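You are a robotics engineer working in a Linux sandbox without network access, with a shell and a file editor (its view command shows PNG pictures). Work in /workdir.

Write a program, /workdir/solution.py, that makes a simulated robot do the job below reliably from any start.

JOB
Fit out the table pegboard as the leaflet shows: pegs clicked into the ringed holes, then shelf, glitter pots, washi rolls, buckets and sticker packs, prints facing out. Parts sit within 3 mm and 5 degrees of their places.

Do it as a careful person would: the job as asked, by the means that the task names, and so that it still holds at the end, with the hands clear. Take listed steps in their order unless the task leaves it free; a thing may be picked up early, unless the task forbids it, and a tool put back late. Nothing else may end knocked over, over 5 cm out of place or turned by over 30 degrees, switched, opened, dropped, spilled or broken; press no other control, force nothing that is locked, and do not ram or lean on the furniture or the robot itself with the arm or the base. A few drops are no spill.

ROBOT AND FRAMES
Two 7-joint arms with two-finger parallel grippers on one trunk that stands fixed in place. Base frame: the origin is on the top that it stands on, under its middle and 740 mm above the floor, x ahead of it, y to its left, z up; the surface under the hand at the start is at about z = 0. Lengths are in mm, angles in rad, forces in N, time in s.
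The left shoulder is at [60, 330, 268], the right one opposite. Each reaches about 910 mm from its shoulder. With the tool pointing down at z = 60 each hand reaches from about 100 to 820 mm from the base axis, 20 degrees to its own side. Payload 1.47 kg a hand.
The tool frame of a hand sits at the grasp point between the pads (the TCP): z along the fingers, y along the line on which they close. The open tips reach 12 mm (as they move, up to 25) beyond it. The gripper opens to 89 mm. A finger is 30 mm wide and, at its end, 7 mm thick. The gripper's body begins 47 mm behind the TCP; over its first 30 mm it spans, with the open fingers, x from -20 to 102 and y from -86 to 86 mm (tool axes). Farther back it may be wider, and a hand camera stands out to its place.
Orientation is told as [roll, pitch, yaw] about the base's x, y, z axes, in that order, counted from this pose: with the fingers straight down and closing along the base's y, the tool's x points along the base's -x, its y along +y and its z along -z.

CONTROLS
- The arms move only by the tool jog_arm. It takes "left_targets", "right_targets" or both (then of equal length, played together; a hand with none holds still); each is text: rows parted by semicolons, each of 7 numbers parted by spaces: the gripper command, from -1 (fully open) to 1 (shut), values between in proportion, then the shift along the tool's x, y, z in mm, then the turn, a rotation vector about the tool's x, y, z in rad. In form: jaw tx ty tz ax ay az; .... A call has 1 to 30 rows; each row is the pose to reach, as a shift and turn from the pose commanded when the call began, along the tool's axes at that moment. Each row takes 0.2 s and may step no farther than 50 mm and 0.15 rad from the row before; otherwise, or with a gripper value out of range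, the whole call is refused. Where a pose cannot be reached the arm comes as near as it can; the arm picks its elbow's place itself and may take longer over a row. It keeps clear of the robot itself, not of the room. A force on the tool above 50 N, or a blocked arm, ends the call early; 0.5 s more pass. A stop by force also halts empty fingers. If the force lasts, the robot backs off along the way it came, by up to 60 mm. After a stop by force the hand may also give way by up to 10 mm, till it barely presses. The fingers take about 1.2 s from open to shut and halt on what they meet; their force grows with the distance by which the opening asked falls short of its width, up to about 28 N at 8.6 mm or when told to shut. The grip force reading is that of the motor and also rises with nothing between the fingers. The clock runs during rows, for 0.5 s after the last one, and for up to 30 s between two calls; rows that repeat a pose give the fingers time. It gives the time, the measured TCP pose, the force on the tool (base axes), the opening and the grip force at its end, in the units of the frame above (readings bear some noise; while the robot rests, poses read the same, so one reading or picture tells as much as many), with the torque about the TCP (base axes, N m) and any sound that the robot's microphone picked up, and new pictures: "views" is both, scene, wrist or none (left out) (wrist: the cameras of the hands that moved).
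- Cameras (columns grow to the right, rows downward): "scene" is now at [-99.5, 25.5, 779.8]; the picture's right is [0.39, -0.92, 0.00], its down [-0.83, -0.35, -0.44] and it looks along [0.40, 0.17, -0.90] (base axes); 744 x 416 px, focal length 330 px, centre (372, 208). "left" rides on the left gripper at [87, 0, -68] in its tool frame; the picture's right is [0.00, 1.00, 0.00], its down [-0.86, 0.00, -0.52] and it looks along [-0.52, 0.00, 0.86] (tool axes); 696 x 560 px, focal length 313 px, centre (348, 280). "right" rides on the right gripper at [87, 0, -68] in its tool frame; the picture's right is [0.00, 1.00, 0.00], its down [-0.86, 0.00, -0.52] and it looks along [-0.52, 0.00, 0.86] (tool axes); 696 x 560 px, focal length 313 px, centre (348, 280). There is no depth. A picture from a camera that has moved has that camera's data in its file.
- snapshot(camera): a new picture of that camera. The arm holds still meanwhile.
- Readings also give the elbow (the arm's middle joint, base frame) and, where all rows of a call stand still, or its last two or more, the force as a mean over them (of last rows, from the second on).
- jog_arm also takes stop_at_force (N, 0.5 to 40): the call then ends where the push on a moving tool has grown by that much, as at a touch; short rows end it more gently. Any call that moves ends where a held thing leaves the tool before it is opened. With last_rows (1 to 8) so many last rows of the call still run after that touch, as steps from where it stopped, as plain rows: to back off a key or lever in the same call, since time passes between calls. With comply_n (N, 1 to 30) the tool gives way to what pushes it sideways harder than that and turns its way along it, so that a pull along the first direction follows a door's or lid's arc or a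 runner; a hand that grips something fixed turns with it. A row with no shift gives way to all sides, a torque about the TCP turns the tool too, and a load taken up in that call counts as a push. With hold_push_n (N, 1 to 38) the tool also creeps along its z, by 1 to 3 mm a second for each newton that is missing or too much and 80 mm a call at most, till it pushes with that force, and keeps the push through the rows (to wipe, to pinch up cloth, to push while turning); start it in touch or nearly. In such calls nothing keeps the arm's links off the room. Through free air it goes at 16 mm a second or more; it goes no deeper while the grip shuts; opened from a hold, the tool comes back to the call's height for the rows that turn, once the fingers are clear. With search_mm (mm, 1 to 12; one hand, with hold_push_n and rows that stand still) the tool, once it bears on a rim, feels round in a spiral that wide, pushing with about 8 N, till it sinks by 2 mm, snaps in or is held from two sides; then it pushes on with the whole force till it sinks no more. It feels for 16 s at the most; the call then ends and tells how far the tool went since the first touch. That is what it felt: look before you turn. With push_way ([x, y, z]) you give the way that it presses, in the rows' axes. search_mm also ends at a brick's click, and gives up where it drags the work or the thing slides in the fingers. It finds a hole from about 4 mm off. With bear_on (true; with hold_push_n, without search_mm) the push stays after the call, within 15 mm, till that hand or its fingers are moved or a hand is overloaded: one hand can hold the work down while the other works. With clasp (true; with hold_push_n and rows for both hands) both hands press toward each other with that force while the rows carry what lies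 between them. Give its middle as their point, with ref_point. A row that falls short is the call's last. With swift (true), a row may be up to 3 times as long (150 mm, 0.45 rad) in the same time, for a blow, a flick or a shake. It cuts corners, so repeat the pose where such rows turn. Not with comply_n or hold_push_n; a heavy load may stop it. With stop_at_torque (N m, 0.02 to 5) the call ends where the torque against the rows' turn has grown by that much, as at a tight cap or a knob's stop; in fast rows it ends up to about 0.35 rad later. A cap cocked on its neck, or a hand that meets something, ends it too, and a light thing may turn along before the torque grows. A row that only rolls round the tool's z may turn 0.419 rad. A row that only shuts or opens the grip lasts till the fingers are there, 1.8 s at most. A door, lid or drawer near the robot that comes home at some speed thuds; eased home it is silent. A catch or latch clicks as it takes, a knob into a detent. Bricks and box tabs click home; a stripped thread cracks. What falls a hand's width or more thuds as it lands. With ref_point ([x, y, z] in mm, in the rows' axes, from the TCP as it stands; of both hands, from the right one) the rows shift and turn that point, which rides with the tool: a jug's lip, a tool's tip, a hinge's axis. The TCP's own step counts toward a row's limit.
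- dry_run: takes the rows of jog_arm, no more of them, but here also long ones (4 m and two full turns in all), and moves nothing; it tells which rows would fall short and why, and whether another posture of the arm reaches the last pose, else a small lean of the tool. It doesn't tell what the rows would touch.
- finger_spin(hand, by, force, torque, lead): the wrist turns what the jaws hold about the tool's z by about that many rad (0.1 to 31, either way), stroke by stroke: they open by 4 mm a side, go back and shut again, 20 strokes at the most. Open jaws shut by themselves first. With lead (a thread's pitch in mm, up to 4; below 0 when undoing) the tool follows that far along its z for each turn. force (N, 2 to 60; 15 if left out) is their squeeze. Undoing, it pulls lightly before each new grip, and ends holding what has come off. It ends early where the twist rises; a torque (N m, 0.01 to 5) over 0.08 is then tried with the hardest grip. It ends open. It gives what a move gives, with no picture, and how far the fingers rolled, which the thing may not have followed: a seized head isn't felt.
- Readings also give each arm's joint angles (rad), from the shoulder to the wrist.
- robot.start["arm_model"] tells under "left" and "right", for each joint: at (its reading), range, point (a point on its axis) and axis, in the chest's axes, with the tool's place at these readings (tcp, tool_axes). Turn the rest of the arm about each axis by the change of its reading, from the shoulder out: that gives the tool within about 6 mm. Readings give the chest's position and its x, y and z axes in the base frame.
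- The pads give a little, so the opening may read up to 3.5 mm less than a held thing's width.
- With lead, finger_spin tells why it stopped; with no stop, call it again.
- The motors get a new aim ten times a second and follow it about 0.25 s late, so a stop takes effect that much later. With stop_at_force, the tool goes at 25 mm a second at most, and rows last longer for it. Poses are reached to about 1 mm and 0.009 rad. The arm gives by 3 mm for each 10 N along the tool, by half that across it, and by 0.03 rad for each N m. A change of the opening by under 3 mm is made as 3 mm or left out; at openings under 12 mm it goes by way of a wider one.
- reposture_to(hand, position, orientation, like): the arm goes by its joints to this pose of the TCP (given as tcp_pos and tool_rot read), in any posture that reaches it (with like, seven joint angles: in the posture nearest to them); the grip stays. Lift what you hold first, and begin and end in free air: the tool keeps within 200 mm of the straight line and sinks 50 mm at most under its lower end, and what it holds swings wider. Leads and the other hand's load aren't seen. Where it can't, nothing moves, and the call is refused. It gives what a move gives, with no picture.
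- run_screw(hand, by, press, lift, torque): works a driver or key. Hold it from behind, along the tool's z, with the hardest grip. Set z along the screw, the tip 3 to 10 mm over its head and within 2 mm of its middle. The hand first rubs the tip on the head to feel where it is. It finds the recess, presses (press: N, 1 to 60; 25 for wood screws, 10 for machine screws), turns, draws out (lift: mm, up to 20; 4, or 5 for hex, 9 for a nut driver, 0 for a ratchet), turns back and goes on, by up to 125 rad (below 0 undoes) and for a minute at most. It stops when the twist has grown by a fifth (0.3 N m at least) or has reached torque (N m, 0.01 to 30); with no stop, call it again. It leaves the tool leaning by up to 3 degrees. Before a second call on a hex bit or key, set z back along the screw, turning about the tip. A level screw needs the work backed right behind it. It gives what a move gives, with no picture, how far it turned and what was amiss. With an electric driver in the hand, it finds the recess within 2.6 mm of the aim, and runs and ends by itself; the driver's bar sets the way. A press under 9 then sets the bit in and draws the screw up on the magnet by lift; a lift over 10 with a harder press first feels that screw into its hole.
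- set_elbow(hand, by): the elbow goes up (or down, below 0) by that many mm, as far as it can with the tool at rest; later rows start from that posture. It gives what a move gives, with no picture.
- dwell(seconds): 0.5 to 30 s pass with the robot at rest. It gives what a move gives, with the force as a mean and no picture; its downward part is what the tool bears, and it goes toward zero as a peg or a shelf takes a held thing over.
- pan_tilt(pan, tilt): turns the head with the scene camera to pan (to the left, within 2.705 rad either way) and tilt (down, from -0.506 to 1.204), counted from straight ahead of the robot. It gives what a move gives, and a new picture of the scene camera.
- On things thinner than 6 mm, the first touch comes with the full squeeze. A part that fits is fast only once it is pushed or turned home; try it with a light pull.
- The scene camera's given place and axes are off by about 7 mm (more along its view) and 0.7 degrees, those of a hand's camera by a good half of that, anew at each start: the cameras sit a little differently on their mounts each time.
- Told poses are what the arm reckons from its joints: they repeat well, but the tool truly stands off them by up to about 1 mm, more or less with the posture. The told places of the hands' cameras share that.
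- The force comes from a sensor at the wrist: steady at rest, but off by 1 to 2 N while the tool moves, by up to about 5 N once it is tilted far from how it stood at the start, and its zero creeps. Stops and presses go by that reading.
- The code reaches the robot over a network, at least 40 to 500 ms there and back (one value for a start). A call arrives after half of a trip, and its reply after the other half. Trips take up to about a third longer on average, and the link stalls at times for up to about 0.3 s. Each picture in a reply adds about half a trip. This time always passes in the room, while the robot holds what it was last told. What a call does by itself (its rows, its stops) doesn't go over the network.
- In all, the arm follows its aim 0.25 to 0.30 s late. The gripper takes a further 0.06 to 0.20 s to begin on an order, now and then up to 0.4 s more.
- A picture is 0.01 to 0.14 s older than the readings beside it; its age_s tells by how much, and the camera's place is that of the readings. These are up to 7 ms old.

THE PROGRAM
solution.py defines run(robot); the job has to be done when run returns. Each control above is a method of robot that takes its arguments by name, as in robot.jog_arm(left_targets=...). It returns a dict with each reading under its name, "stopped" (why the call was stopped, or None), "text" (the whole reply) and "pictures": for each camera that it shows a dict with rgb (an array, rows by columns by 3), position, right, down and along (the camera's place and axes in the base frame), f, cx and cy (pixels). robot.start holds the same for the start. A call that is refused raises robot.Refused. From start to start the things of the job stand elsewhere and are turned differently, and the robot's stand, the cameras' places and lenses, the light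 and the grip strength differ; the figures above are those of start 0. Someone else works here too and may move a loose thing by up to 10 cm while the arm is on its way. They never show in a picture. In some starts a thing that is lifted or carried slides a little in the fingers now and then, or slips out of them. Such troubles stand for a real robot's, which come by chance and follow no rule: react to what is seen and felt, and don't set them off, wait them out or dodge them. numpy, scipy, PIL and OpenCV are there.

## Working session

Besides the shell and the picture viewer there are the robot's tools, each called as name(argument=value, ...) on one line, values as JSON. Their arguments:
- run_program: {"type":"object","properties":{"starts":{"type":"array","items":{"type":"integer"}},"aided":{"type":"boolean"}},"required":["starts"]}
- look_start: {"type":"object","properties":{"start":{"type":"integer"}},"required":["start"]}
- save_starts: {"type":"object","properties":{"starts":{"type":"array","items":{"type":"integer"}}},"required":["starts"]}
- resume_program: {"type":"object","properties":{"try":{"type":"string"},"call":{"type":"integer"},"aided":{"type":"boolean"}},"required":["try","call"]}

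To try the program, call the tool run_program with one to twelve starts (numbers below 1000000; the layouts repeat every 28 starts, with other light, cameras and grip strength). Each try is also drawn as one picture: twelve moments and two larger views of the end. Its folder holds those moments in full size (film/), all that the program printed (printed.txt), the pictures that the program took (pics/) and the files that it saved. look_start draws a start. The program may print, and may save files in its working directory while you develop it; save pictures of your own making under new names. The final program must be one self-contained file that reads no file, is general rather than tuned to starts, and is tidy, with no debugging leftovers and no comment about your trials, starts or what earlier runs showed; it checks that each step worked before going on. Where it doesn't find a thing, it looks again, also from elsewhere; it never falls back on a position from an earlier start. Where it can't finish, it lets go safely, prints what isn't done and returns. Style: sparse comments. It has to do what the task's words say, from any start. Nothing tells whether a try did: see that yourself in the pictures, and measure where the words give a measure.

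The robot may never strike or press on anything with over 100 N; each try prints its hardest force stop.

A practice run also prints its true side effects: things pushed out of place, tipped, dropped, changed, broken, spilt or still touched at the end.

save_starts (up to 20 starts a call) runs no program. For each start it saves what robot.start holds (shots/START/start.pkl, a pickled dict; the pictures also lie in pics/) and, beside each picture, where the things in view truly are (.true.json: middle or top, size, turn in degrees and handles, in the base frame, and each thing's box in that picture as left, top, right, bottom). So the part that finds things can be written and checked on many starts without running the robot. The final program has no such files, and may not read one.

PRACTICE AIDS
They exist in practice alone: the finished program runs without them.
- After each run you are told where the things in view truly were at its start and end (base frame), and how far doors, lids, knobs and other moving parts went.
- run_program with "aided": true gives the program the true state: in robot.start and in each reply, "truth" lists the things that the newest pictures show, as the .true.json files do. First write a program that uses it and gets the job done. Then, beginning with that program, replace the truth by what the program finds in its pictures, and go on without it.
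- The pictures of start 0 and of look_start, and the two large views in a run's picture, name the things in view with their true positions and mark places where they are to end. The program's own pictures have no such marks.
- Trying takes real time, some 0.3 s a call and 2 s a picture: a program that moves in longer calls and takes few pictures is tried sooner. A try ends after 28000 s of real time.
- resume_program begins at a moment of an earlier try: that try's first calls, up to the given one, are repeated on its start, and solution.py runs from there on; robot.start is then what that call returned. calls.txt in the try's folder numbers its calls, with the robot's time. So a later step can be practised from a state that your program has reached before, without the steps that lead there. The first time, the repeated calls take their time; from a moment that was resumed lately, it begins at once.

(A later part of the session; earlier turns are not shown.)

run_program(starts=[275,277,279,283,284,285,286,287,288,289], aided=true)

```text
start 275: the program ran to its end; ended at 1855 s after 796 calls; force stops 0; side effects: none; picture: runs/035_start275/film.png
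truly, at the start (base frame, mm): pot shelf middle [174.0, 558.0, 15.0], turned 37.0 degrees; gold glitter pot middle [310.0, 670.0, 28.0], turned 136.0 degrees; pink glitter pot middle [330.0, 474.0, 28.0], turned 175.0 degrees; blue glitter pot middle [386.0, 511.0, 28.0], turned -170.0 degrees; black dotted washi roll middle [133.0, 85.0, 8.0], turned -173.0 degrees; pink dotted washi roll middle [134.0, 193.0, 8.0], turned -143.0 degrees; teal dotted washi roll middle [272.0, -19.0, 14.0], turned 117.0 degrees; teal mini bucket middle [395.0, 53.0, 54.0], turned 71.0 degrees; red mini bucket middle [358.0, 171.0, 54.0], turned 70.0 degrees; star sticker pack middle [449.0, 16.0, 53.0], turned -91.0 degrees; dot sticker pack middle [451.0, 126.0, 53.0], turned -91.0 degrees; beech peg middle [352.0, 660.0, 49.0], turned 87.0 degrees; beech peg middle [350.0, 615.0, 49.0], turned 87.0 degrees; beech peg middle [347.0, 570.0, 49.0], turned 87.0 degrees; beech peg middle [397.0, 657.0, 49.0], turned 87.0 degrees; beech peg middle [395.0, 612.0, 49.0], turned 87.0 degrees
truly, at the end (base frame, mm): pot shelf middle [544.0, 470.0, 248.0], turned 89.0 degrees; gold glitter pot middle [544.0, 530.0, 273.0], turned 166.0 degrees; pink glitter pot middle [544.0, 470.0, 273.0], turned -108.0 degrees; blue glitter pot middle [544.0, 410.0, 272.0], turned -83.0 degrees; black dotted washi roll middle [542.0, 540.0, 90.0], turned -90.0 degrees; pink dotted washi roll middle [543.0, 471.0, 90.0], turned -88.0 degrees; teal dotted washi roll middle [542.0, 401.0, 90.0], turned 90.0 degrees; teal mini bucket middle [531.0, 260.0, 130.0], turned 89.0 degrees; red mini bucket middle [532.0, 120.0, 131.0], turned 89.0 degrees; star sticker pack middle [546.0, 259.0, 275.0],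 turned -90.0 degrees; dot sticker pack middle [545.0, 120.0, 275.0], turned -90.0 degrees; beech peg middle [551.0, 400.0, 100.0], turned -149.0 degrees; beech peg middle [551.0, 470.0, 100.0], turned 92.0 degrees; beech peg middle [551.0, 540.0, 100.0], turned -92.0 degrees; beech peg middle [550.0, 540.0, 239.0], turned -177.0 degrees; beech peg middle [551.0, 120.0, 170.0], turned -90.0 degrees
   !! the left arm did not get through (stopped in row 6 (left hand): the held thing left the tool; the commanded pose is now the measured one) [514.13   0.6 ] call 269

start 277: the program ran to its end; ended at 2603 s after 1069 calls; force stops 0; side effects: none; picture: runs/035_start277/film.png
truly, at the start (base frame, mm): pot shelf middle [187.0, 509.0, 16.0], turned 137.0 degrees; gold glitter pot middle [408.0, 330.0, 28.0], turned 88.0 degrees; pink glitter pot middle [278.0, 347.0, 28.0], turned -80.0 degrees; blue glitter pot middle [349.0, 332.0, 28.0], turned 88.0 degrees; black dotted washi roll middle [92.0, -44.0, 8.0], turned 146.0 degrees; pink dotted washi roll middle [197.0, -43.0, 14.0], turned 179.0 degrees; teal dotted washi roll middle [218.0, -209.0, 14.0], turned -35.0 degrees; teal mini bucket middle [292.0, -195.0, 54.0], turned -90.0 degrees; red mini bucket middle [305.0, -65.0, 54.0], turned -81.0 degrees; star sticker pack middle [395.0, -195.0, 53.0], turned -90.0 degrees; dot sticker pack middle [395.0, -85.0, 53.0], turned -90.0 degrees; beech peg middle [320.0, 499.0, 49.0], turned 87.0 degrees; beech peg middle [318.0, 454.0, 49.0], turned 87.0 degrees; beech peg middle [316.0, 409.0, 49.0], turned 87.0 degrees; beech peg middle [365.0, 497.0, 49.0], turned 87.0 degrees; beech peg middle [363.0, 452.0, 49.0], turned 87.0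 degrees
truly, at the end (base frame, mm): pot shelf middle [494.0, 271.0, 248.0], turned 89.0 degrees; gold glitter pot middle [495.0, 330.0, 273.0], turned 150.0 degrees; pink glitter pot middle [494.0, 271.0, 272.0], turned -57.0 degrees; blue glitter pot middle [494.0, 211.0, 272.0], turned -177.0 degrees; black dotted washi roll middle [494.0, 339.0, 91.0], turned 89.0 degrees; pink dotted washi roll middle [493.0, 269.0, 90.0], turned -89.0 degrees; teal dotted washi roll middle [493.0, 200.0, 91.0], turned 87.0 degrees; teal mini bucket middle [480.0, 59.0, 130.0], turned -90.0 degrees; red mini bucket middle [481.0, -80.0, 130.0], turned -89.0 degrees; star sticker pack middle [496.0, 60.0, 274.0], turned -90.0 degrees; dot sticker pack middle [496.0, -80.0, 274.0], turned -90.0 degrees; beech peg middle [501.0, 200.0, 100.0], turned -90.0 degrees; beech peg middle [501.0, 270.0, 100.0], turned -90.0 degrees; beech peg middle [501.0, 340.0, 100.0], turned 90.0 degrees; beech peg middle [500.0, 340.0, 239.0], turned 93.0 degrees; beech peg middle [501.0, -80.0, 169.0], turned 91.0 degrees
   !! the right arm did not get through (stopped in row 10 (right hand): the held thing left the tool; the commanded pose is now the measured one) [237.62   1.43] call 314
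   !! the left arm did not get through (stopped in row 5 (left hand): the held thing left the tool; the commanded pose is now the measured one) [199.     1.51] call 450
   !! the left arm did not get through (stopped in row 20 (left hand): the held thing left the tool; the commanded pose is now the measured one) [1.17 0.01] call 495
   !! the right arm did not get through (None) [3.35 0.28] call 825
   !! the right arm did not get through (None) [3.35 0.28] call 828
   !! the right arm did not get through (None) [3.35 0.28] call 831
   !! the right arm did not get through (None) [3.35 0.28] call 834

start 279: the program ran to its end; ended at 2019 s after 830 calls; force stops 0; side effects: none; picture: runs/035_start279/film.png
truly, at the start (base frame, mm): pot shelf middle [263.0, 167.0, 18.0], turned -80.0 degrees; gold glitter pot middle [468.0, 127.0, 28.0], turned 100.0 degrees; pink glitter pot middle [324.0, 159.0, 28.0], turned -158.0 degrees; blue glitter pot middle [421.0, 136.0, 28.0], turned -74.0 degrees; black dotted washi roll middle [126.0, -249.0, 8.0], turned -160.0 degrees; pink dotted washi roll middle [275.0, -252.0, 14.0], turned 10.0 degrees; teal dotted washi roll middle [232.0, -365.0, 14.0], turned 46.0 degrees; teal mini bucket middle [326.0, -361.0, 54.0], turned -165.0 degrees; red mini bucket middle [342.0, -285.0, 54.0], turned -90.0 degrees; star sticker pack middle [445.0, -395.0, 53.0], turned -90.0 degrees; dot sticker pack middle [445.0, -285.0, 53.0], turned -90.0 degrees; beech peg middle [345.0, 273.0, 49.0], turned 100.0 degrees; beech peg middle [353.0, 229.0, 49.0], turned 100.0 degrees; beech peg middle [361.0, 184.0, 49.0], turned 100.0 degrees; beech peg middle [389.0, 281.0, 49.0], turned 100.0 degrees; beech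 peg middle [397.0, 237.0, 49.0], turned 100.0 degrees
truly, at the end (base frame, mm): pot shelf middle [544.0, 69.0, 248.0], turned -90.0 degrees; gold glitter pot middle [543.0, 128.0, 273.0], turned 115.0 degrees; pink glitter pot middle [544.0, 69.0, 273.0], turned 5.0 degrees; blue glitter pot middle [545.0, 10.0, 273.0], turned -129.0 degrees; black dotted washi roll middle [542.0, 141.0, 91.0], turned 90.0 degrees; pink dotted washi roll middle [541.0, 69.0, 91.0], turned -90.0 degrees; teal dotted washi roll middle [544.0, -1.0, 90.0], turned 91.0 degrees; teal mini bucket middle [530.0, -140.0, 130.0], turned 91.0 degrees; red mini bucket middle [533.0, -281.0, 131.0], turned -91.0 degrees; star sticker pack middle [545.0, -139.0, 274.0], turned -90.0 degrees; dot sticker pack middle [546.0, -280.0, 274.0], turned -90.0 degrees; beech peg middle [551.0, 1.0, 100.0], turned -90.0 degrees; beech peg middle [551.0, 70.0, 100.0], turned -91.0 degrees; beech peg middle [551.0, 140.0, 100.0], turned 96.0 degrees; beech peg middle [550.0, 140.0, 239.0], turned -93.0 degrees; beech peg middle [551.0, -280.0, 170.0], turned -90.0 degrees

start 283: the program ran to its end; ended at 1611 s after 784 calls; force stops 0; side effects: none; picture: runs/035_start283/film.png
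truly, at the start (base frame, mm): pot shelf middle [235.0, 444.0, 16.0], turned 102.0 degrees; gold glitter pot middle [461.0, 315.0, 28.0], turned 95.0 degrees; pink glitter pot middle [336.0, 272.0, 28.0], turned 78.0 degrees; blue glitter pot middle [388.0, 281.0, 28.0], turned 9.0 degrees; black dotted washi roll middle [146.0, -213.0, 8.0], turned -37.0 degrees; pink dotted washi roll middle [184.0, -54.0, 8.0], turned -22.0 degrees; teal dotted washi roll middle [255.0, -206.0, 14.0], turned -34.0 degrees; teal mini bucket middle [370.0, -221.0, 54.0], turned 32.0 degrees; red mini bucket middle [387.0, -23.0, 54.0], turned 41.0 degrees; star sticker pack middle [446.0, -178.0, 54.0], turned -89.0 degrees; dot sticker pack middle [450.0, -68.0, 53.0], turned -89.0 degrees; beech peg middle [353.0, 472.0, 49.0], turned 95.0 degrees; beech peg middle [356.0, 427.0, 49.0], turned 95.0 degrees; beech peg middle [360.0, 382.0, 49.0], turned 95.0 degrees; beech peg middle [397.0, 475.0, 49.0], turned 95.0 degrees; beech peg middle [401.0, 431.0, 49.0], turned 95.0 degrees
truly, at the end (base frame, mm): pot shelf middle [543.0, 271.0, 248.0], turned 90.0 degrees; gold glitter pot middle [543.0, 331.0, 272.0], turned 139.0 degrees; pink glitter pot middle [542.0, 271.0, 272.0], turned -83.0 degrees; blue glitter pot middle [541.0, 210.0, 272.0], turned -64.0 degrees; black dotted washi roll middle [543.0, 341.0, 91.0], turned -90.0 degrees; pink dotted washi roll middle [543.0, 270.0, 90.0], turned -91.0 degrees; teal dotted washi roll middle [542.0, 201.0, 91.0], turned -87.0 degrees; teal mini bucket middle [531.0, 61.0, 130.0], turned 90.0 degrees; red mini bucket middle [532.0, -80.0, 130.0], turned 90.0 degrees; star sticker pack middle [545.0, 59.0, 274.0],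 turned -90.0 degrees; dot sticker pack middle [545.0, -80.0, 275.0], turned -90.0 degrees; beech peg middle [551.0, 200.0, 100.0], turned -92.0 degrees; beech peg middle [551.0, 270.0, 100.0], turned -144.0 degrees; beech peg middle [551.0, 341.0, 100.0], turned 89.0 degrees; beech peg middle [551.0, -80.0, 169.0], turned 91.0 degrees; beech peg middle [551.0, 60.0, 169.0], turned 89.0 degrees

start 284: the program ran to its end; ended at 2748 s after 1118 calls; force stops 0; side effects: none; picture: runs/035_start284/film.png
truly, at the start (base frame, mm): pot shelf middle [231.0, 47.0, 16.0], turned -123.0 degrees; gold glitter pot middle [451.0, 47.0, 28.0], turned 138.0 degrees; pink glitter pot middle [354.0, -34.0, 28.0], turned -58.0 degrees; blue glitter pot middle [400.0, 3.0, 28.0], turned 107.0 degrees; black dotted washi roll middle [286.0, -449.0, 14.0], turned -82.0 degrees; pink dotted washi roll middle [161.0, -401.0, 8.0], turned 42.0 degrees; teal dotted washi roll middle [174.0, -517.0, 8.0], turned 94.0 degrees; teal mini bucket middle [382.0, -466.0, 54.0], turned 40.0 degrees; red mini bucket middle [384.0, -365.0, 54.0], turned 70.0 degrees; star sticker pack middle [445.0, -495.0, 53.0], turned -90.0 degrees; dot sticker pack middle [445.0, -385.0, 53.0], turned -90.0 degrees; beech peg middle [318.0, 150.0, 49.0], turned 107.0 degrees; beech peg middle [331.0, 107.0, 49.0], turned 107.0 degrees; beech peg middle [345.0, 64.0, 49.0], turned 107.0 degrees; beech peg middle [361.0, 163.0, 49.0], turned 107.0 degrees; beech peg middle [374.0, 120.0, 49.0], turned 107.0 degrees
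truly, at the end (base frame, mm): pot shelf middle [542.0, -31.0, 248.0], turned 90.0 degrees; gold glitter pot middle [543.0, 28.0, 272.0], turned -141.0 degrees; pink glitter pot middle [542.0, -32.0, 272.0], turned 57.0 degrees; blue glitter pot middle [541.0, -92.0, 272.0], turned 76.0 degrees; black dotted washi roll middle [542.0, 41.0, 91.0], turned -91.0 degrees; pink dotted washi roll middle [543.0, -29.0, 91.0], turned 90.0 degrees; teal dotted washi roll middle [543.0, -99.0, 91.0], turned 90.0 degrees; teal mini bucket middle [533.0, -240.0, 130.0], turned -89.0 degrees; red mini bucket middle [530.0, -379.0, 131.0], turned 90.0 degrees; star sticker pack middle [546.0, -239.0, 274.0], turned -90.0 degrees; dot sticker pack middle [545.0, -380.0, 274.0], turned -90.0 degrees; beech peg middle [551.0, -100.0, 100.0], turned -90.0 degrees; beech peg middle [551.0, -30.0, 100.0], turned -90.0 degrees; beech peg middle [551.0, 40.0, 100.0], turned 90.0 degrees; beech peg middle [551.0, 40.0, 239.0], turned 92.0 degrees; beech peg middle [551.0, -380.0, 169.0], turned 6.0 degrees
   !! the left arm did not get through (stopped in row 1 (left hand): the held thing left the tool; the commanded pose is now the measured one) [159.9    0.88] call 252
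   !! the left arm did not get through (stopped in row 27 (left hand): the held thing left the tool; the commanded pose is now the measured one) [1.16 0.01] call 638

start 285: the program ran to its end; ended at 1630 s after 768 calls; force stops 0; side effects: none; picture: runs/035_start285/film.png
truly, at the start (base frame, mm): pot shelf middle [240.0, 512.0, 16.0], turned 114.0 degrees; gold glitter pot middle [445.0, 385.0, 28.0], turned 134.0 degrees; pink glitter pot middle [326.0, 349.0, 28.0], turned 93.0 degrees; blue glitter pot middle [385.0, 353.0, 28.0], turned 93.0 degrees; black dotted washi roll middle [257.0, -218.0, 14.0], turned 90.0 degrees; pink dotted washi roll middle [109.0, -201.0, 8.0], turned -113.0 degrees; teal dotted washi roll middle [259.0, -70.0, 14.0], turned 84.0 degrees; teal mini bucket middle [312.0, -143.0, 54.0], turned -166.0 degrees; red mini bucket middle [395.0, -49.0, 54.0], turned 92.0 degrees; star sticker pack middle [445.0, -195.0, 53.0], turned -90.0 degrees; dot sticker pack middle [445.0, -85.0, 53.0], turned -90.0 degrees; beech peg middle [341.0, 516.0, 49.0], turned 93.0 degrees; beech peg middle [344.0, 471.0, 49.0], turned 93.0 degrees; beech peg middle [346.0, 426.0, 49.0], turned 93.0 degrees; beech peg middle [386.0, 518.0, 49.0], turned 93.0 degrees; beech peg middle [389.0, 473.0, 49.0], turned 93.0 degrees
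truly, at the end (base frame, mm): pot shelf middle [544.0, 270.0, 248.0], turned -90.0 degrees; gold glitter pot middle [544.0, 330.0, 273.0], turned -122.0 degrees; pink glitter pot middle [544.0, 270.0, 273.0], turned -89.0 degrees; blue glitter pot middle [544.0, 210.0, 273.0], turned -38.0 degrees; black dotted washi roll middle [543.0, 340.0, 90.0], turned -91.0 degrees; pink dotted washi roll middle [542.0, 269.0, 90.0], turned 89.0 degrees; teal dotted washi roll middle [542.0, 199.0, 90.0], turned 88.0 degrees; teal mini bucket middle [531.0, 59.0, 131.0], turned -89.0 degrees; red mini bucket middle [531.0, -80.0, 130.0], turned 90.0 degrees; star sticker pack middle [545.0, 61.0, 274.0], turned -90.0 degrees; dot sticker pack middle [546.0, -80.0, 275.0], turned -90.0 degrees; beech peg middle [551.0, 200.0, 100.0], turned -92.0 degrees; beech peg middle [551.0, 270.0, 100.0], turned -90.0 degrees; beech peg middle [551.0, 340.0, 100.0], turned 93.0 degrees; beech peg middle [551.0, -80.0, 169.0], turned 91.0 degrees; beech peg middle [551.0, 60.0, 169.0], turned 92.0 degrees

start 286: the program ran to its end; ended at 2191 s after 881 calls; force stops 0; side effects: none; picture: runs/035_start286/film.png
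truly, at the start (base frame, mm): pot shelf middle [163.0, 162.0, 15.0], turned 10.0 degrees; gold glitter pot middle [439.0, 131.0, 28.0], turned 28.0 degrees; pink glitter pot middle [325.0, 159.0, 28.0], turned 94.0 degrees; blue glitter pot middle [319.0, 214.0, 28.0], turned 74.0 degrees; black dotted washi roll middle [161.0, -210.0, 8.0], turned -116.0 degrees; pink dotted washi roll middle [263.0, -286.0, 14.0], turned -7.0 degrees; teal dotted washi roll middle [185.0, -287.0, 8.0], turned -16.0 degrees; teal mini bucket middle [373.0, -445.0, 54.0], turned 145.0 degrees; red mini bucket middle [385.0, -301.0, 54.0], turned 13.0 degrees; star sticker pack middle [451.0, -398.0, 53.0], turned -88.0 degrees; dot sticker pack middle [448.0, -288.0, 53.0], turned -88.0 degrees; beech peg middle [365.0, 282.0, 49.0], turned 85.0 degrees; beech peg middle [361.0, 237.0, 49.0], turned 85.0 degrees; beech peg middle [358.0, 192.0, 49.0], turned 85.0 degrees; beech peg middle [410.0, 278.0, 49.0], turned 85.0 degrees; beech peg middle [406.0, 233.0, 49.0], turned 85.0 degrees
truly, at the end (base frame, mm): pot shelf middle [543.0, 70.0, 248.0], turned -90.0 degrees; gold glitter pot middle [543.0, 129.0, 273.0], turned -1.0 degrees; pink glitter pot middle [543.0, 70.0, 273.0], turned 8.0 degrees; blue glitter pot middle [543.0, 10.0, 273.0], turned -89.0 degrees; black dotted washi roll middle [542.0, 140.0, 91.0], turned 85.0 degrees; pink dotted washi roll middle [542.0, 69.0, 91.0], turned -90.0 degrees; teal dotted washi roll middle [543.0, 0.0, 91.0], turned -92.0 degrees; teal mini bucket middle [530.0, -139.0, 131.0], turned 89.0 degrees; red mini bucket middle [531.0, -281.0, 131.0], turned 90.0 degrees; star sticker pack middle [545.0, -139.0, 275.0],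 turned -90.0 degrees; dot sticker pack middle [545.0, -280.0, 274.0], turned -90.0 degrees; beech peg middle [551.0, 0.0, 100.0], turned -90.0 degrees; beech peg middle [551.0, 70.0, 100.0], turned -89.0 degrees; beech peg middle [551.0, 140.0, 100.0], turned 91.0 degrees; beech peg middle [550.0, 140.0, 239.0], turned -91.0 degrees; beech peg middle [551.0, -280.0, 170.0], turned -90.0 degrees

start 287: the program ran to its end; ended at 1567 s after 723 calls; force stops 0; side effects: none; picture: runs/035_start287/film.png
truly, at the start (base frame, mm): pot shelf middle [197.0, 257.0, 15.0], turned 76.0 degrees; gold glitter pot middle [395.0, 58.0, 28.0], turned 94.0 degrees; pink glitter pot middle [281.0, 24.0, 28.0], turned -26.0 degrees; blue glitter pot middle [248.0, 85.0, 28.0], turned 14.0 degrees; black dotted washi roll middle [212.0, -397.0, 14.0], turned 157.0 degrees; pink dotted washi roll middle [187.0, -290.0, 14.0], turned 146.0 degrees; teal mini bucket middle [326.0, -407.0, 54.0], turned 123.0 degrees; red mini bucket middle [288.0, -308.0, 54.0], turned 71.0 degrees; star sticker pack middle [395.0, -445.0, 53.0], turned -90.0 degrees; dot sticker pack middle [395.0, -335.0, 53.0], turned -90.0 degrees; beech peg middle [290.0, 216.0, 49.0], turned 94.0 degrees; beech peg middle [293.0, 171.0, 49.0], turned 94.0 degrees; beech peg middle [296.0, 126.0, 49.0], turned 94.0 degrees; beech peg middle [335.0, 219.0, 49.0], turned 94.0 degrees; beech peg middle [338.0, 174.0, 49.0], turned 94.0 degrees; beech peg middle [341.0, 129.0, 49.0], turned 94.0 degrees
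truly, at the end (base frame, mm): pot shelf middle [493.0, 21.0, 248.0], turned -90.0 degrees; gold glitter pot middle [492.0, 80.0, 272.0], turned 124.0 degrees; pink glitter pot middle [493.0, 20.0, 272.0], turned 3.0 degrees; blue glitter pot middle [492.0, -39.0, 272.0], turned 157.0 degrees; black dotted washi roll middle [493.0, 89.0, 90.0], turned -87.0 degrees; pink dotted washi roll middle [492.0, 20.0, 90.0], turned 67.0 degrees; teal dotted washi roll middle [492.0, -50.0, 90.0], turned 109.0 degrees; teal mini bucket middle [482.0, -191.0, 130.0], turned 90.0 degrees; red mini bucket middle [480.0, -330.0, 131.0], turned 90.0 degrees; star sticker pack middle [495.0, -189.0, 275.0], turned -90.0 degrees; dot sticker pack middle [495.0, -330.0, 275.0], turned -90.0 degrees; beech peg middle [501.0, -50.0, 100.0], turned 91.0 degrees; beech peg middle [501.0, 20.0, 100.0], turned 88.0 degrees; beech peg middle [501.0, 90.0, 100.0], turned 89.0 degrees; beech peg middle [500.0, 90.0, 239.0], turned -92.0 degrees; beech peg middle [501.0, -330.0, 170.0], turned -90.0 degrees

start 288: the program ran to its end; ended at 1678 s after 737 calls; force stops 0; side effects: none; picture: runs/035_start288/film.png
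truly, at the start (base frame, mm): pot shelf middle [236.0, 535.0, 16.0], turned -81.0 degrees; gold glitter pot middle [449.0, 399.0, 28.0], turned 72.0 degrees; pink glitter pot middle [393.0, 381.0, 28.0], turned 52.0 degrees; blue glitter pot middle [304.0, 456.0, 28.0], turned 94.0 degrees; black dotted washi roll middle [243.0, -2.0, 14.0], turned -139.0 degrees; pink dotted washi roll middle [129.0, -116.0, 8.0], turned 39.0 degrees; teal dotted washi roll middle [80.0, 97.0, 8.0], turned -172.0 degrees; teal mini bucket middle [367.0, -92.0, 54.0], turned 134.0 degrees; red mini bucket middle [347.0, 58.0, 54.0], turned -41.0 degrees; star sticker pack middle [445.0, -95.0, 53.0], turned -90.0 degrees; dot sticker pack middle [445.0, 15.0, 53.0], turned -90.0 degrees; beech peg middle [348.0, 573.0, 49.0], turned 94.0 degrees; beech peg middle [351.0, 528.0, 49.0], turned 94.0 degrees; beech peg middle [354.0, 483.0, 49.0], turned 94.0 degrees; beech peg middle [393.0, 576.0, 49.0], turned 94.0 degrees; beech peg middle [396.0, 531.0, 49.0], turned 94.0 degrees
truly, at the end (base frame, mm): pot shelf middle [544.0, 370.0, 248.0], turned -90.0 degrees; gold glitter pot middle [544.0, 430.0, 272.0], turned 142.0 degrees; pink glitter pot middle [544.0, 370.0, 272.0], turned -66.0 degrees; blue glitter pot middle [544.0, 310.0, 272.0], turned -103.0 degrees; black dotted washi roll middle [542.0, 441.0, 90.0], turned -89.0 degrees; pink dotted washi roll middle [542.0, 369.0, 91.0], turned 90.0 degrees; teal dotted washi roll middle [543.0, 299.0, 90.0], turned 89.0 degrees; teal mini bucket middle [531.0, 160.0, 131.0], turned 90.0 degrees; red mini bucket middle [530.0, 19.0, 130.0], turned -90.0 degrees; star sticker pack middle [545.0, 160.0, 274.0], turned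 -90.0 degrees; dot sticker pack middle [545.0, 19.0, 274.0], turned -90.0 degrees; beech peg middle [551.0, 300.0, 100.0], turned -90.0 degrees; beech peg middle [551.0, 370.0, 100.0], turned 90.0 degrees; beech peg middle [551.0, 440.0, 100.0], turned -93.0 degrees; beech peg middle [550.0, 440.0, 239.0], turned 89.0 degrees; beech peg middle [551.0, 20.0, 169.0], turned -90.0 degrees

start 289: the program ran to its end; ended at 1856 s after 835 calls; force stops 0; side effects: none; picture: runs/035_start289/film.png
truly, at the start (base frame, mm): pot shelf middle [160.0, 617.0, 15.0], turned -36.0 degrees; gold glitter pot middle [301.0, 605.0, 28.0], turned 83.0 degrees; pink glitter pot middle [367.0, 535.0, 28.0], turned 122.0 degrees; blue glitter pot middle [445.0, 529.0, 28.0], turned 46.0 degrees; black dotted washi roll middle [289.0, 95.0, 14.0], turned 133.0 degrees; pink dotted washi roll middle [111.0, 133.0, 8.0], turned 44.0 degrees; teal dotted washi roll middle [101.0, 16.0, 8.0], turned -142.0 degrees; teal mini bucket middle [377.0, 49.0, 54.0], turned 101.0 degrees; red mini bucket middle [378.0, 138.0, 54.0], turned -33.0 degrees; star sticker pack middle [445.0, 5.0, 53.0], turned -90.0 degrees; dot sticker pack middle [445.0, 115.0, 53.0], turned -90.0 degrees; beech peg middle [320.0, 708.0, 49.0], turned 101.0 degrees; beech peg middle [329.0, 664.0, 49.0], turned 101.0 degrees; beech peg middle [338.0, 620.0, 49.0], turned 101.0 degrees; beech peg middle [364.0, 717.0, 49.0], turned 101.0 degrees; beech peg middle [373.0, 673.0, 49.0], turned 101.0 degrees
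truly, at the end (base frame, mm): pot shelf middle [543.0, 470.0, 248.0], turned -90.0 degrees; gold glitter pot middle [543.0, 530.0, 273.0], turned -122.0 degrees; pink glitter pot middle [543.0, 470.0, 273.0], turned -163.0 degrees; blue glitter pot middle [542.0, 410.0, 273.0], turned 92.0 degrees; black dotted washi roll middle [543.0, 540.0, 90.0], turned -90.0 degrees; pink dotted washi roll middle [543.0, 469.0, 90.0], turned -85.0 degrees; teal dotted washi roll middle [543.0, 400.0, 90.0], turned -91.0 degrees; teal mini bucket middle [531.0, 258.0, 130.0], turned 91.0 degrees; red mini bucket middle [530.0, 119.0, 131.0], turned -90.0 degrees; star sticker pack middle [546.0, 259.0, 275.0], turned -90.0 degrees; dot sticker pack middle [545.0, 119.0, 274.0], turned -90.0 degrees; beech peg middle [551.0, 400.0, 100.0], turned -91.0 degrees; beech peg middle [551.0, 470.0, 100.0], turned 91.0 degrees; beech peg middle [551.0, 540.0, 100.0], turned 89.0 degrees; beech peg middle [551.0, 540.0, 239.0], turned -90.0 degrees; beech peg middle [551.0, 120.0, 170.0], turned -89.0 degrees
```

```bash
cd /workdir; export OMP_NUM_THREADS=1; timeout 300 python tmp/pot.py 035 | grep -v "^   "; timeout 300 python tmp/endpos.py 035 | cut -c1-150; for s in 284 283 279; do echo == $s; grep -h '^>>>' runs/035_start$s/log.txt | grep -A1 -B1 'stray\|check shelf' | grep -v '^--' | grep 'stray\|shelf\|peck\|measure\|check .* pot'| cut -c1-150; done
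```

```text
275 board [-0.2  0.6] shelf [(0, 0, 0), (1, 0, -1)] pots [(1, 0), (1, 0), (1, 0)]
277 board [ 0.7  0.6] shelf [(1, 2, 0), (1, 1, -1)] pots [(2, 0), (1, 1), (1, 1)]
279 board [ 0.5  0.7] shelf [(1, -1, 0), (0, -1, 0), (1, -1, 0)] pots [(0, -2), (1, -1), (2, 0)]
283 board [-0.5  0.9] shelf [(1, 1, 0), (0, 1, 0)] pots [(0, 1), (-1, 1), (-2, 0)]
284 board [ 0.3 -1. ] shelf [(1, 1, 0), (1, 0, 0), (1, -2, 0), (-1, -1, 0)] pots [(0, -2), (-1, -2), (-2, -2)]
285 board [-0.3 -0.7] shelf [(1, 0, 0), (0, 0, 0), (1, 0, 0)] pots [(1, 0), (1, 0), (1, 0)]
286 board [-0.6  0.2] shelf [(1, 1, 0), (1, 0, 0), (0, 0, 0)] pots [(0, -1), (0, 0), (0, 0)]
287 board [-0.5  1.1] shelf [(0, 0, 0), (0, 1, 0), (0, 0, 0), (0, 1, 0)] pots [(-1, 0), (0, 0), (-1, 1)]
288 board [-0.4  0. ] shelf [(1, -1, 0), (1, 0, -1), (1, 0, 0)] pots [(1, 0), (1, 0), (1, 0)]
289 board [-0.5  0.3] shelf [(0, 0, 0)] pots [(0, 0), (0, 0), (-1, 0)]
035
  shelf      10 mean [ 0.4  0.1 -1.   1.9] sd [0.7 0.7 0.  0.3] norms [1.7 1.7 1.7] x [ 1.  1.  1.  0. -1.  1.  0.  0.  1.  0.]
  gold       10 mean [ 0.4 -0.4 -0.9  1.9] sd [0.8 0.9 0.5 0.3] norms [2.1 2.1 2.5] x [ 1.  2.  0.  0.  0.  1.  0. -1.  1.  0.]
  pink glit  10 mean [ 0.3 -0.1 -1.   1.9] sd [0.8 0.8 0.5 0.3] norms [2.1 2.1 2.7] x 
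  blue       10 mean [ 0.   0.  -1.1  1.9] sd [1.3 0.8 0.5 0.3] norms [2.1 2.5 3.2] x [ 1.  1.  2. -2. -2.  1.  0. -1.  1. -1.]
  black      10 mean [ 0.1  0.2 -0.7 90.4] sd [0.7 0.7 0.5 0.5] norms [1.6 1.6 1.8] x 
  pink dot   10 mean [-0.1 -0.4 -0.8 90.5] sd [0.7 0.8 0.5 0.5] norms [1.6 1.6 1.8] x 
  teal dot   10 mean [ 0.2  0.  -0.8 90.5] sd [0.6 0.8 0.5 0.5] norms [1.6 1.6 2.2] x 
  teal mini  10 mean [ 0.3 -0.3 -0.7  1.5] sd [0.9 0.9 0.5 1. ] norms [1.9 2.3 2.5] x 
  red        10 mean [ 0.3 -0.3 -0.4  1.6] sd [1.  0.6 0.5 0.7] norms [1.6 1.6 2.5] x 
  star       10 mean [ 0.1  0.2 -0.1  1.3] sd [0.5 0.9 0.5 0.5] norms [1.3 1.3 1.3] x 
  dot st     10 mean [ 0.  -0.2 -0.1  1.3] sd [0.5 0.4 0.5 0.5] norms [0.9 1.2 1.2] x 
== 284
>>>   measure v43r,44l L0.80 slide [ 0.7 -0.   3.5  0.   2.3 -0.2] arm [-0.5 -0.3 -0.3] w 15.2 est-true [-0.2 -1.4 -0.5] yaw 92 tilt 0
>>>   check shelf v45r,46l True L0.80 done True off [ 0.8  0.4 -0.3  0.2  0.4  0.4] est-true [ 0.2 -1.4  0.2] yaw 90 tilt 0
>>>   measure v49l,50r L0.71 slide [-0.2 -0.1  1.3 -0.   0.2 -0. ] arm [0. 0. 0.] w 29.4 est-true [ 0.4 -0.3 -0.3] yaw -140 tilt 0
>>>   stray [-0.2 -0.3  0.4]
>>>   peck 1 [ 0.5 -0.1 -0.3] [-1.4 -1.1  2.8]
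>>>   measure v55l,56r L0.75 slide [-0.3 -0.   1.1 -0.1  0.4 -0. ] arm [0. 0. 0.] w 29.4 est-true [ 0.6 -0.4  0.1] yaw 60 tilt 0
>>>   stray [-0.7 -0.3  0.9]
>>>   peck 1 [ 0.4 -0.1  0.1] [-1.  -0.8  2.6]
>>>   measure v61l,62r L0.81 slide [0.5 0.2 1.1 0.  0.1 0. ] arm [0. 0. 0.] w 29.1 est-true [ 0.2 -0.  -0.4] yaw 79 tilt 0
>>>   stray [-0.7 -0.1  1.2]
>>>   peck 1 [ 0.  -0.2  0.1] [-0.8 -0.7  2.6]
>>>   check shelf v149r,150r True L0.57 done True off [-1.8  0.5 -1.4  0.7  3.1 -2.8] est-true [-2.5 -0.5 -0.1] yaw 90 tilt 2
>>>   check gold pot v149r,150r True L0.44 done True off [-1.  -1.1 -0.6 -0.2 -5.3 -0.1] est-true [ 0.8 -1.  -0.7] yaw -140 tilt 2
>>>   measure v155r,156l L0.68 slide [-0.7  1.7 -0.4  0.2 -0.6  0.1] arm [0. 0. 0.] w 29.4 est-true [-0.  -0.8  0.4] yaw 78 tilt 2
>>>   stray [ 3.6 -0.1  2. ]
>>>   peck 18 [ 2.9 -3.   1.4] [-0.6 -0.3  0.9]
== 283
>>>   measure v35r,36l L0.80 slide [ 1.5 -0.1 -1.   0.  -0.3 -0.1] arm [-0.3  0.5 -0.2] w 14.9 est-true [-0.5  0.8 -0.6] yaw 90 tilt 0
>>>   check shelf v37r,38l True L0.78 done True off [ 0.4  0.4 -0.6  0.1  0.4  0.3] est-true [-0.6  0.2  0.2] yaw 90 tilt 0
>>>   measure v41l,42r L0.65 slide [ 1.3  0.  -0.2 -0.   0.  -0. ] arm [0. 0. 0.] w 30.0 est-true [0.4 0.6 1.1] yaw 140 tilt 1
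>>>   stray [-0.1 -0.2  0.5]
>>>   peck 1 [-0.4  0.3 -0. ] [-0.6  0.  -0.3]
>>>   measure v47l,48r L0.68 slide [-0.8  0.3  0.4 -0.1  2.4  0. ] arm [0.3 0.3 0.7] w 29.7 est-true [0.7 0.5 0.4] yaw -83 tilt 1
>>>   stray [-0.2 -0.5  0.9]
>>>   peck 1 [ 0.3  0.3 -0.6] [-0.3  0.  -0.6]
>>>   measure v53l,54r L0.68 slide [ 0.2  0.2 -0.7 -0.1  0.2  0.1] arm [0.3 0.1 0.8] w 29.7 est-true [1.  1.3 0.3] yaw -64 tilt 0
>>>   stray [ 0.3 -0.2  1.3]
>>>   peck 1 [-0.4 -0.2 -0.3] [-0.5  0.   0. ]
>>>   check shelf v104l,105l True L0.55 done True off [ 0.4  0.6 -1.2  0.1 -1.6 -0.1] est-true [-0.1  0.4  0.8] yaw 90 tilt 2
>>>   check gold pot v104l,105l True L0.41 done True off [ 1.1 -0.1 -0.2 -0.1 -0.8 -0. ] est-true [0.4 0.2 1.1] yaw 139 tilt 2
== 279
>>>   measure v48l,49r L0.69 slide [-4.9  0.3 -3.9  0.5 -0.3  0.2] arm [-0.1  1.7 -0.2] w 14.8 est-true [ 0.1  0.7 -1.4] yaw -90 tilt 1
>>>   check shelf v50l,51r True L0.73 done True off [ 0.3 -2.8 -0.8 -0.2  0.1 -0.7] est-true [-0.9 -0.9 -1.1] yaw -90 tilt 1
>>>   measure v54l,55r L0.62 slide [-1.3  0.3  0.3  0.  -0.  -0. ] arm [0.9 0.3 0.7] w 30.0 est-true [2.1 1.4 0.8] yaw 115 tilt 0
>>>   stray [-1.3  1.5  0.8]
>>>   peck 2 [-1.   0.9  0.9] [-0.5  0.2  1.1]
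>>>   measure v60l,61r L0.74 slide [-1.5  0.3  0.   0.1  0.2  0. ] arm [0. 0. 0.] w 30.0 est-true [-0.2  1.3 -0.3] yaw 4 tilt 1
>>>   stray [0.8 1.5 0.9]
>>>   peck 2 [1.1 1.4 0.2] [-0.8  0.   1.2]
>>>   measure v66l,67r L0.77 slide [-1.2  0.2  1.2  0.1 -0.9  0. ] arm [0. 0. 0.] w 29.6 est-true [-0.3  1.3 -0.4] yaw -130 tilt 1
>>>   stray [-0.4  0.8  0.9]
>>>   peck 2 [ 0.1  1.  -0.5] [-0.7 -0.1  1.5]
>>>   check shelf v112l,113l True L0.62 done True off [ 1.2 -1.6 -1.5  0.1 -0.9  0.4] est-true [ 0.6  0.1 -1. ] yaw -90 tilt 2
>>>   check gold pot v112l,113l True L0.47 done True off [ 0.5 -0.8 -0.1  0.7 -1.1  0. ] est-true [ 1.   0.3 -1.5] yaw 115 tilt 2
```

```bash
cd /workdir && for d in runs/035_start*; do echo == ${d: -3} $(grep -h '^>>>   !trouble' $d/log.txt | sed 's/>>>   !trouble //' | cut -c1-48 | sort | uniq -c | tr -s ' ' | tr '\n' ';') $(grep -c '^>>> mend' $d/log.txt) mends; grep -h '^>>>   DROP\|^>>> END' $d/log.txt | cut -c5-90; done; grep -l 'leant\|other arm' runs/035*/log.txt
```

```text
== 275 1 reposture_to was refused: it found no way there;; 2 the left arm did not get through (stopped in row; 0 mends
  DROP shelf #270 at [274. 524. 146.] hung False
END 1854.9 cpu 190 rss 394 board [574.8 330.6 100.3] []
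== 277 2 no place to look from look; 2 reposture_to was refused: it found no way there;; 1 stopped in row 3 (right hand): the held thing le; 4 the left arm did not get through (stopped in row; 1 the left arm met something glide; 4 the right arm did not get through (None) expect; 4 the right arm did not get through (None) fail; 2 the right arm did not get through (stopped in ro; 1 mends
  DROP shelf #315 at [316.  94. 132.] hung False
  DROP pink pot #451 at [320. 346. 117.] hung False
  DROP pink pot #496 at [255.  91.  77.] hung False
  DROP red bucket #893 at [257.  91. 107.] hung False
END 2602.9 cpu 328 rss 412 board [525.7 130.6 100.5] []
== 279 1 no clear way for the arm route; 1 reposture_to was refused: it found no way there;; 1 mends
END 2019.1 cpu 168 rss 393 board [575.5 -69.3  98.9] []
== 283 3 no place to look from look; 1 reposture_to was refused: it found no way there;; 2 the arm can't follow fail; 1 the left arm met something fail; 1 the left arm met something glide; 1 mends
END 1610.8 cpu 151 rss 326 board [574.5 130.9 100.5] []
== 284 4 the left arm did not get through (stopped in row; 3 the way to it is not clear clear_for; 2 mends
  DROP shelf #253 at [231.  39.  76.] hung False
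  DROP teal bucket #639 at [ 454. -103.   87.] hung False
END 2748.1 cpu 435 rss 397 board [ 575.3 -171.    99.9] []
== 285 1 it was not where it had been pick; 1 no clear way for the arm route; 2 no place to look from look; 0 mends
END 1629.5 cpu 180 rss 332 board [574.7 129.3  99.9] []
== 286 1 it was not where it had been pick; 1 no place to look from look; 2 mends
END 2191.3 cpu 225 rss 477 board [574.4 -69.8 100. ] []
== 287 0 mends
END 1567.1 cpu 143 rss 355 board [ 524.5 -118.9   99.9] []
== 288 0 mends
END 1677.9 cpu 139 rss 328 board [574.6 230.   99.8] []
== 289 1 no place to look from look; 2 the arm can't follow fail; 2 mends
END 1855.6 cpu 152 rss 339 board [574.5 330.3 100.1] []
```

```bash
cd /workdir && grep -h '^>>>' runs/035_start284/log.txt | sed -n '/inspect/,$p' | cut -c5-175; for s in 277 279 283 286 289; do echo == $s; grep -h '^>>>' runs/035_start$s/log.txt | grep -B1 -A3 '^>>> mend' | cut -c5-165; done
```

```text
inspect t2540 #1026
  check shelf v149r,150r True L0.57 done True off [-1.8  0.5 -1.4  0.7  3.1 -2.8] est-true [-2.5 -0.5 -0.1] yaw 90 tilt 2
  check gold pot v149r,150r True L0.44 done True off [-1.  -1.1 -0.6 -0.2 -5.3 -0.1] est-true [ 0.8 -1.  -0.7] yaw -140 tilt 2
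  check pink pot v149r,150r True L0.54 done True off [ 1.4 -0.7  0.1 -0.4 -5.1 -0. ] est-true [ 0.2 -1.5 -0.6] yaw 58 tilt 2
  check blue pot v149r,150r True L0.54 done False off [ 5.5 -1.   0.6 -0.6 -4.8 -0. ] est-true [ 1.4 -1.7 -0.7] yaw 79 tilt 2
  check black roll v149r,150r True L0.78 done True off [-0.6  0.3 -0.1 -0.   0.1  0.3] est-true [ 0.3 -1.7 -0.1] yaw -91 tilt 90
  check pink roll v149r,150r True L0.77 done True off [ 0.4  0.6 -0.2  0.   0.4 -0. ] est-true [ 0.2 -1.4 -0.2] yaw 90 tilt 90
  check teal roll v149r,150r True L0.79 done True off [ 0.6  0.4 -0.3 -0.   1.1  0.3] est-true [ 0.4 -1.7 -0.3] yaw 90 tilt 90
  check teal bucket v151r,152r True L0.70 done True off [ 1.7  0.  -0.1 -1.3  0.2  1.1] est-true [-0.4 -1.   0.8] yaw -89 tilt 1
  check red bucket v151r,152r True L0.70 done True off [-1.1  0.6  0.4  2.8 -0.4  0.6] est-true [-0.2 -1.4  0.3] yaw 90 tilt 3
  check star pack v151r,152r True L0.77 done True off [ 1.4 -0.2 -0.6  1.3 -0.9  2.2] est-true [ 0.9 -2.1 -0.2] yaw -90 tilt 2
  check dot pack v151r,152r True L0.77 done True off [-0.   0.2 -0.   0.2 -1.3  0.1] est-true [ 0.4 -0.8  0.4] yaw -90 tilt 1
mend blue pot t2597 #1047 right cost 2.0 g1
  check blue pot v153r,154l True L0.52 done False off [ 4.2 -1.5  1.  -2.5 -4.7 -0. ] est-true [ 0.  -2.2 -0.2] yaw 79 tilt 2
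  measure v155r,156l L0.68 slide [-0.7  1.7 -0.4  0.2 -0.6  0.1] arm [0. 0. 0.] w 29.4 est-true [-0.  -0.8  0.4] yaw 78 tilt 2
  stray [ 3.6 -0.1  2. ]
  peck 18 [ 2.9 -3.   1.4] [-0.6 -0.3  0.9]
  check blue pot v157r,158l True L0.52 done True off [-0.2 -1.8 -0.1  2.2 -0.9 -0.1] est-true [-1.5 -0.6 -0.2] yaw 76 tilt 2
END 2748.1 cpu 435 rss 397 board [ 575.3 -171.    99.9] []
== 277
  check dot pack v142l,143l True L0.82 done True off [-0.2 -0.2  0.4 -0.5 -0.6 -0. ] est-true [-0.6  0.4  1.4] yaw -90 tilt 1
mend blue pot t2569 #1056 left cost 1.5 g0
  check blue pot v144l,145r True L0.54 done True off [-0.8 -0.2 -0.3 -0.6  0.9 -0. ] est-true [-1.1  0.3  0.9] yaw -177 tilt 2
END 2602.9 cpu 328 rss 412 board [525.7 130.6 100.5] []
== 279
  check dot pack v114r,115r True L0.77 done True off [ 0.5 -0.6 -0.1 -1.4 -0.8 -0.2] est-true [ 1.4  0.  -0.7] yaw -90 tilt 2
mend pink pot t1976 #818 left cost 2.1 g2
  check pink pot v116l,117r True L0.51 done True off [ 0.   0.8  0.1  0.1 -1.   0. ] est-true [ 0.3  0.8 -1.4] yaw 5 tilt 2
END 2019.1 cpu 168 rss 393 board [575.5 -69.3  98.9] []
== 283
  check teal bucket v83r,84l True L0.72 done False off [ 0.9  0.4 -0.6  0.5 -2.4 -3. ] est-true [0.1 0.3 0.7] yaw 90 tilt 2
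mend teal bucket t1322 #637 right cost 0.5 g3
  !trouble no place to look from look
  check teal bucket v85r,86l True L0.71 done True off [ 0.2  0.7 -0.2  1.7 -0.7 -0.1] est-true [-0.7  0.5  1.1] yaw 90 tilt 2
pick red bucket t1340 #645 right cost 4.4 g27
== 286
  check star pack v112r,113l True L0.77 done False off [-2.1 -0.1  0.1  0.1 -0.6 -0.1] est-true [-1.2 -0.9 -0.4] yaw -91 tilt 0
mend star pack t1919 #762 right cost 1.7 g1
  check star pack v114r,115l True L0.78 done False off [-2.2 -0.1  0.1  0.2 -0.5  0.1] est-true [-1.3 -0.8 -0.3] yaw -91 tilt 0
  measure v116r,117l L0.83 slide [ 2.3 -0.8 -0.2 -0.2  2.2 -0.7] arm [0. 0. 0.] w 4.1 est-true [-1.2 -0.6 -0. ] yaw -89 tilt 13
  check star pack v118r,119l True L0.74 done False off [-3.   0.4  0.1  0.4 -3.8 -0.3] est-true [-3.  -0.3 -0.3] yaw -90 tilt 1
mend star pack t1984 #793 right cost 1.7 g1
  check star pack v120r,121l True L0.80 done True off [-0.6  0.3 -0.1  0.6 -0.7  0.1] est-true [-0.7 -0.4 -0.5] yaw -90 tilt 1
pick dot pack t2013 #803 right cost 2.9 g15
  confirm v122r,123r True L0.77 moved [ 0.7  0.6 -0.7] est-true [-1.8 -0.9 -0.7] yaw -88 tilt 7
== 289
  check pink roll v69l,70r True L0.75 done False off [ 1.6 -1.3 -0.9  0.  -1.1  3.2] est-true [-0.2  0.   0.5] yaw -82 tilt 91
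mend pink roll t1194 #548 left cost 1.3 g3
  check pink roll v71l,72r True L0.76 done False off [ 1.7 -1.3 -0.9  0.  -1.2  3.3] est-true [-0.1  0.1  0.5] yaw -82 tilt 91
  measure v73l,74r L0.49 slide [ 0.3 -0.1  0.8 -0.1 -0.3  0. ] arm [-0.2  0.1 -0.1] w 43.9 est-true [-0.9  0.2  0. ] yaw -83 tilt 91
  check pink roll v75l,76r True L0.77 done True off [ 0.6 -0.6 -0.9  0.  -0.8  1.3] est-true [-0.3  0.8  0.5] yaw -85 tilt 91

  check dot pack v111l,112l True L0.77 done True off [-0.2 -1.5  0.5 -1.4 -0.  -0.3] est-true [-0.3 -0.3  1.1] yaw -90 tilt 2
mend pink pot t1806 #820 left cost 1.8 g3
  check pink pot v113l,114r True L0.52 done True off [ 0.7  0.5 -0.4  0.1 -0.5  0. ] est-true [ 0.5  1.  -0.3] yaw -163 tilt 2
END 1855.6 cpu 152 rss 339 board [574.5 330.3 100.1] []
```

```bash
cd /workdir && n=$(grep -n '^#822 ' runs/035_start277/log.txt | cut -d: -f1); sed -n "$((n-5)),$((n+12))p" runs/035_start277/log.txt | sed 's/\([0-9]\.[0-9][0-9]\)[0-9]*/\1/g' | cut -c1-420; echo; grep -h '^>>>' runs/035_start277/log.txt | sed -n '/t1[89][0-9][0-9] #8[0-9][0-9]/,/t2[1-9]/p' | cut -c5-130 | head -30
```

```text
#817 jog_arm {'right_targets': 2} t=1985.7 [] r:[294.6, -6.5, 145.0] F[0.2, 0.3, -0.1] w69.7 q[0.05, -0.53, 1.00, 2.75, -1.76, 0.15, -1.26]
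#818 reposture_to {'hand': 'right', 'position': [293.71, -6.05, 145.14], 'orientation': [-0.63, -0.71, 1.23], 'like': [0.03, -0.54, 1.01, 2.74, -1.77, 0.13, -1.24]} t=1986.7 [] r:[293.5, -5.6, 145.3] F[0.3, 0.5, 0.2] w69.7 q[0.02, -0.55, 1.02, 2.74, -1.78, 0.12, -1.22]
#819 jog_arm {'right_targets': 17} t=1990.9 [] r:[240.3, -70.7, 84.5] F[-0.1, 0.1, -0.2] w69.7 q[0.02, -0.64, 1.21, 2.81, -2.47, -0.03, -2.02]
#820 reposture_to {'hand': 'right', 'position': [240.06, -70.03, 84.49], 'orientation': [-0.65, 0.46, 2.53], 'like': [0.03, -0.64, 1.19, 2.82, -2.40, -0.02, -2.10]} t=1992.0 [] r:[240.4, -70.3, 84.9] F[0.1, 0.3, -0.2] w69.7 q[0.03, -0.64, 1.19, 2.82, -2.42, -0.02, -2.09]
#821 jog_arm {'right_targets': 3} t=1993.4 [] r:[240.4, -74.9, 84.2] F[-0.2, 0.3, -0.1] w69.7 q[0.04, -0.65, 1.22, 2.82, -2.52, -0.02, -2.17]
#822 reposture_to {'hand': 'right', 'position': [241.42, -75.33, 84.75], 'orientation': [-0.55, 0.58, 2.74], 'like': [0.03, -0.64, 1.20, 2.82, -2.48, -0.02, -2.22]} t=1994.4 [] r:[241.7, -75.0, 84.9] F[-0.3, 0.2, 0.2] w69.7 q[0.03, -0.65, 1.22, 2.81, -2.52, -0.03, -2.17]
#823 reposture_to {'hand': 'right', 'position': [242.31, -77.95, 85.08], 'orientation': [-0.48, 0.64, 2.86], 'like': [0.04, -0.65, 1.21, 2.82, -2.53, -0.02, -2.28]} t=1995.5 [] r:[242.2, -77.3, 85.1] F[0.0, 0.4, -0.3] w69.7 q[0.02, -0.65, 1.23, 2.81, -2.57, -0.03, -2.22]
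>>>   !trouble reposture_to was refused: it found no way there; nothing moved call
!! reposture_to was refused: it found no way there; nothing moved {'hand': 'right', 'position': [243.32, -80.52, 85.54], 'orientation': [-0.40, 0.69, 2.98], 'like': [0.04, -0.65, 1.21, 2.82, -2.57, -0.03, -2.34]}
#824 jog_arm {'right_targets': 3} t=1997.9 [] r:[247.5, -90.8, 83.1] F[0.1, 0.4, -0.2] w69.7 q[0.11, -0.61, 1.01, 2.91, -2.23, 0.01, -2.88]
>>>   !trouble reposture_to was refused: it found no way there; nothing moved call
!! reposture_to was refused: it found no way there; nothing moved {'hand': 'right', 'position': [247.62, -89.70, 83.18], 'orientation': [-0.33, 0.70, 3.03], 'like': [0.00, -0.67, 1.25, 2.81, -2.61, -0.05, -2.33]}
#825 jog_arm {'right_targets': 4} t=1999.3 ["right hand out of reach, approached as far as the arm can: row 1 (row 1: the arm would meet the robot's body; short by 1.0 mm and 0.08 rad)"] r:[247.5, -90.7, 83.1] F[0.0, 0.1, 0.0] w69.7 q[0.11, -0.61, 1.01, 2.90, -2.24, 0.01, -2.88]
>>>   !trouble the right arm did not get through (None) expect
>>>   !trouble the right arm did not get through (None) fail
#826 dwell {'seconds': 1.0} t=2001.1 [] 
>>> pick red bucket t2001 #826 right cost 12.3 g7
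#827 jog_arm {'right_targets': 1} t=2003.2 [] r:[247.5, -90.7, 83.1] F[0.0, 0.2, 0.1] w69.7 q[0.11, -0.61, 1.01, 2.90, -2.24, 0.01, -2.88]
```

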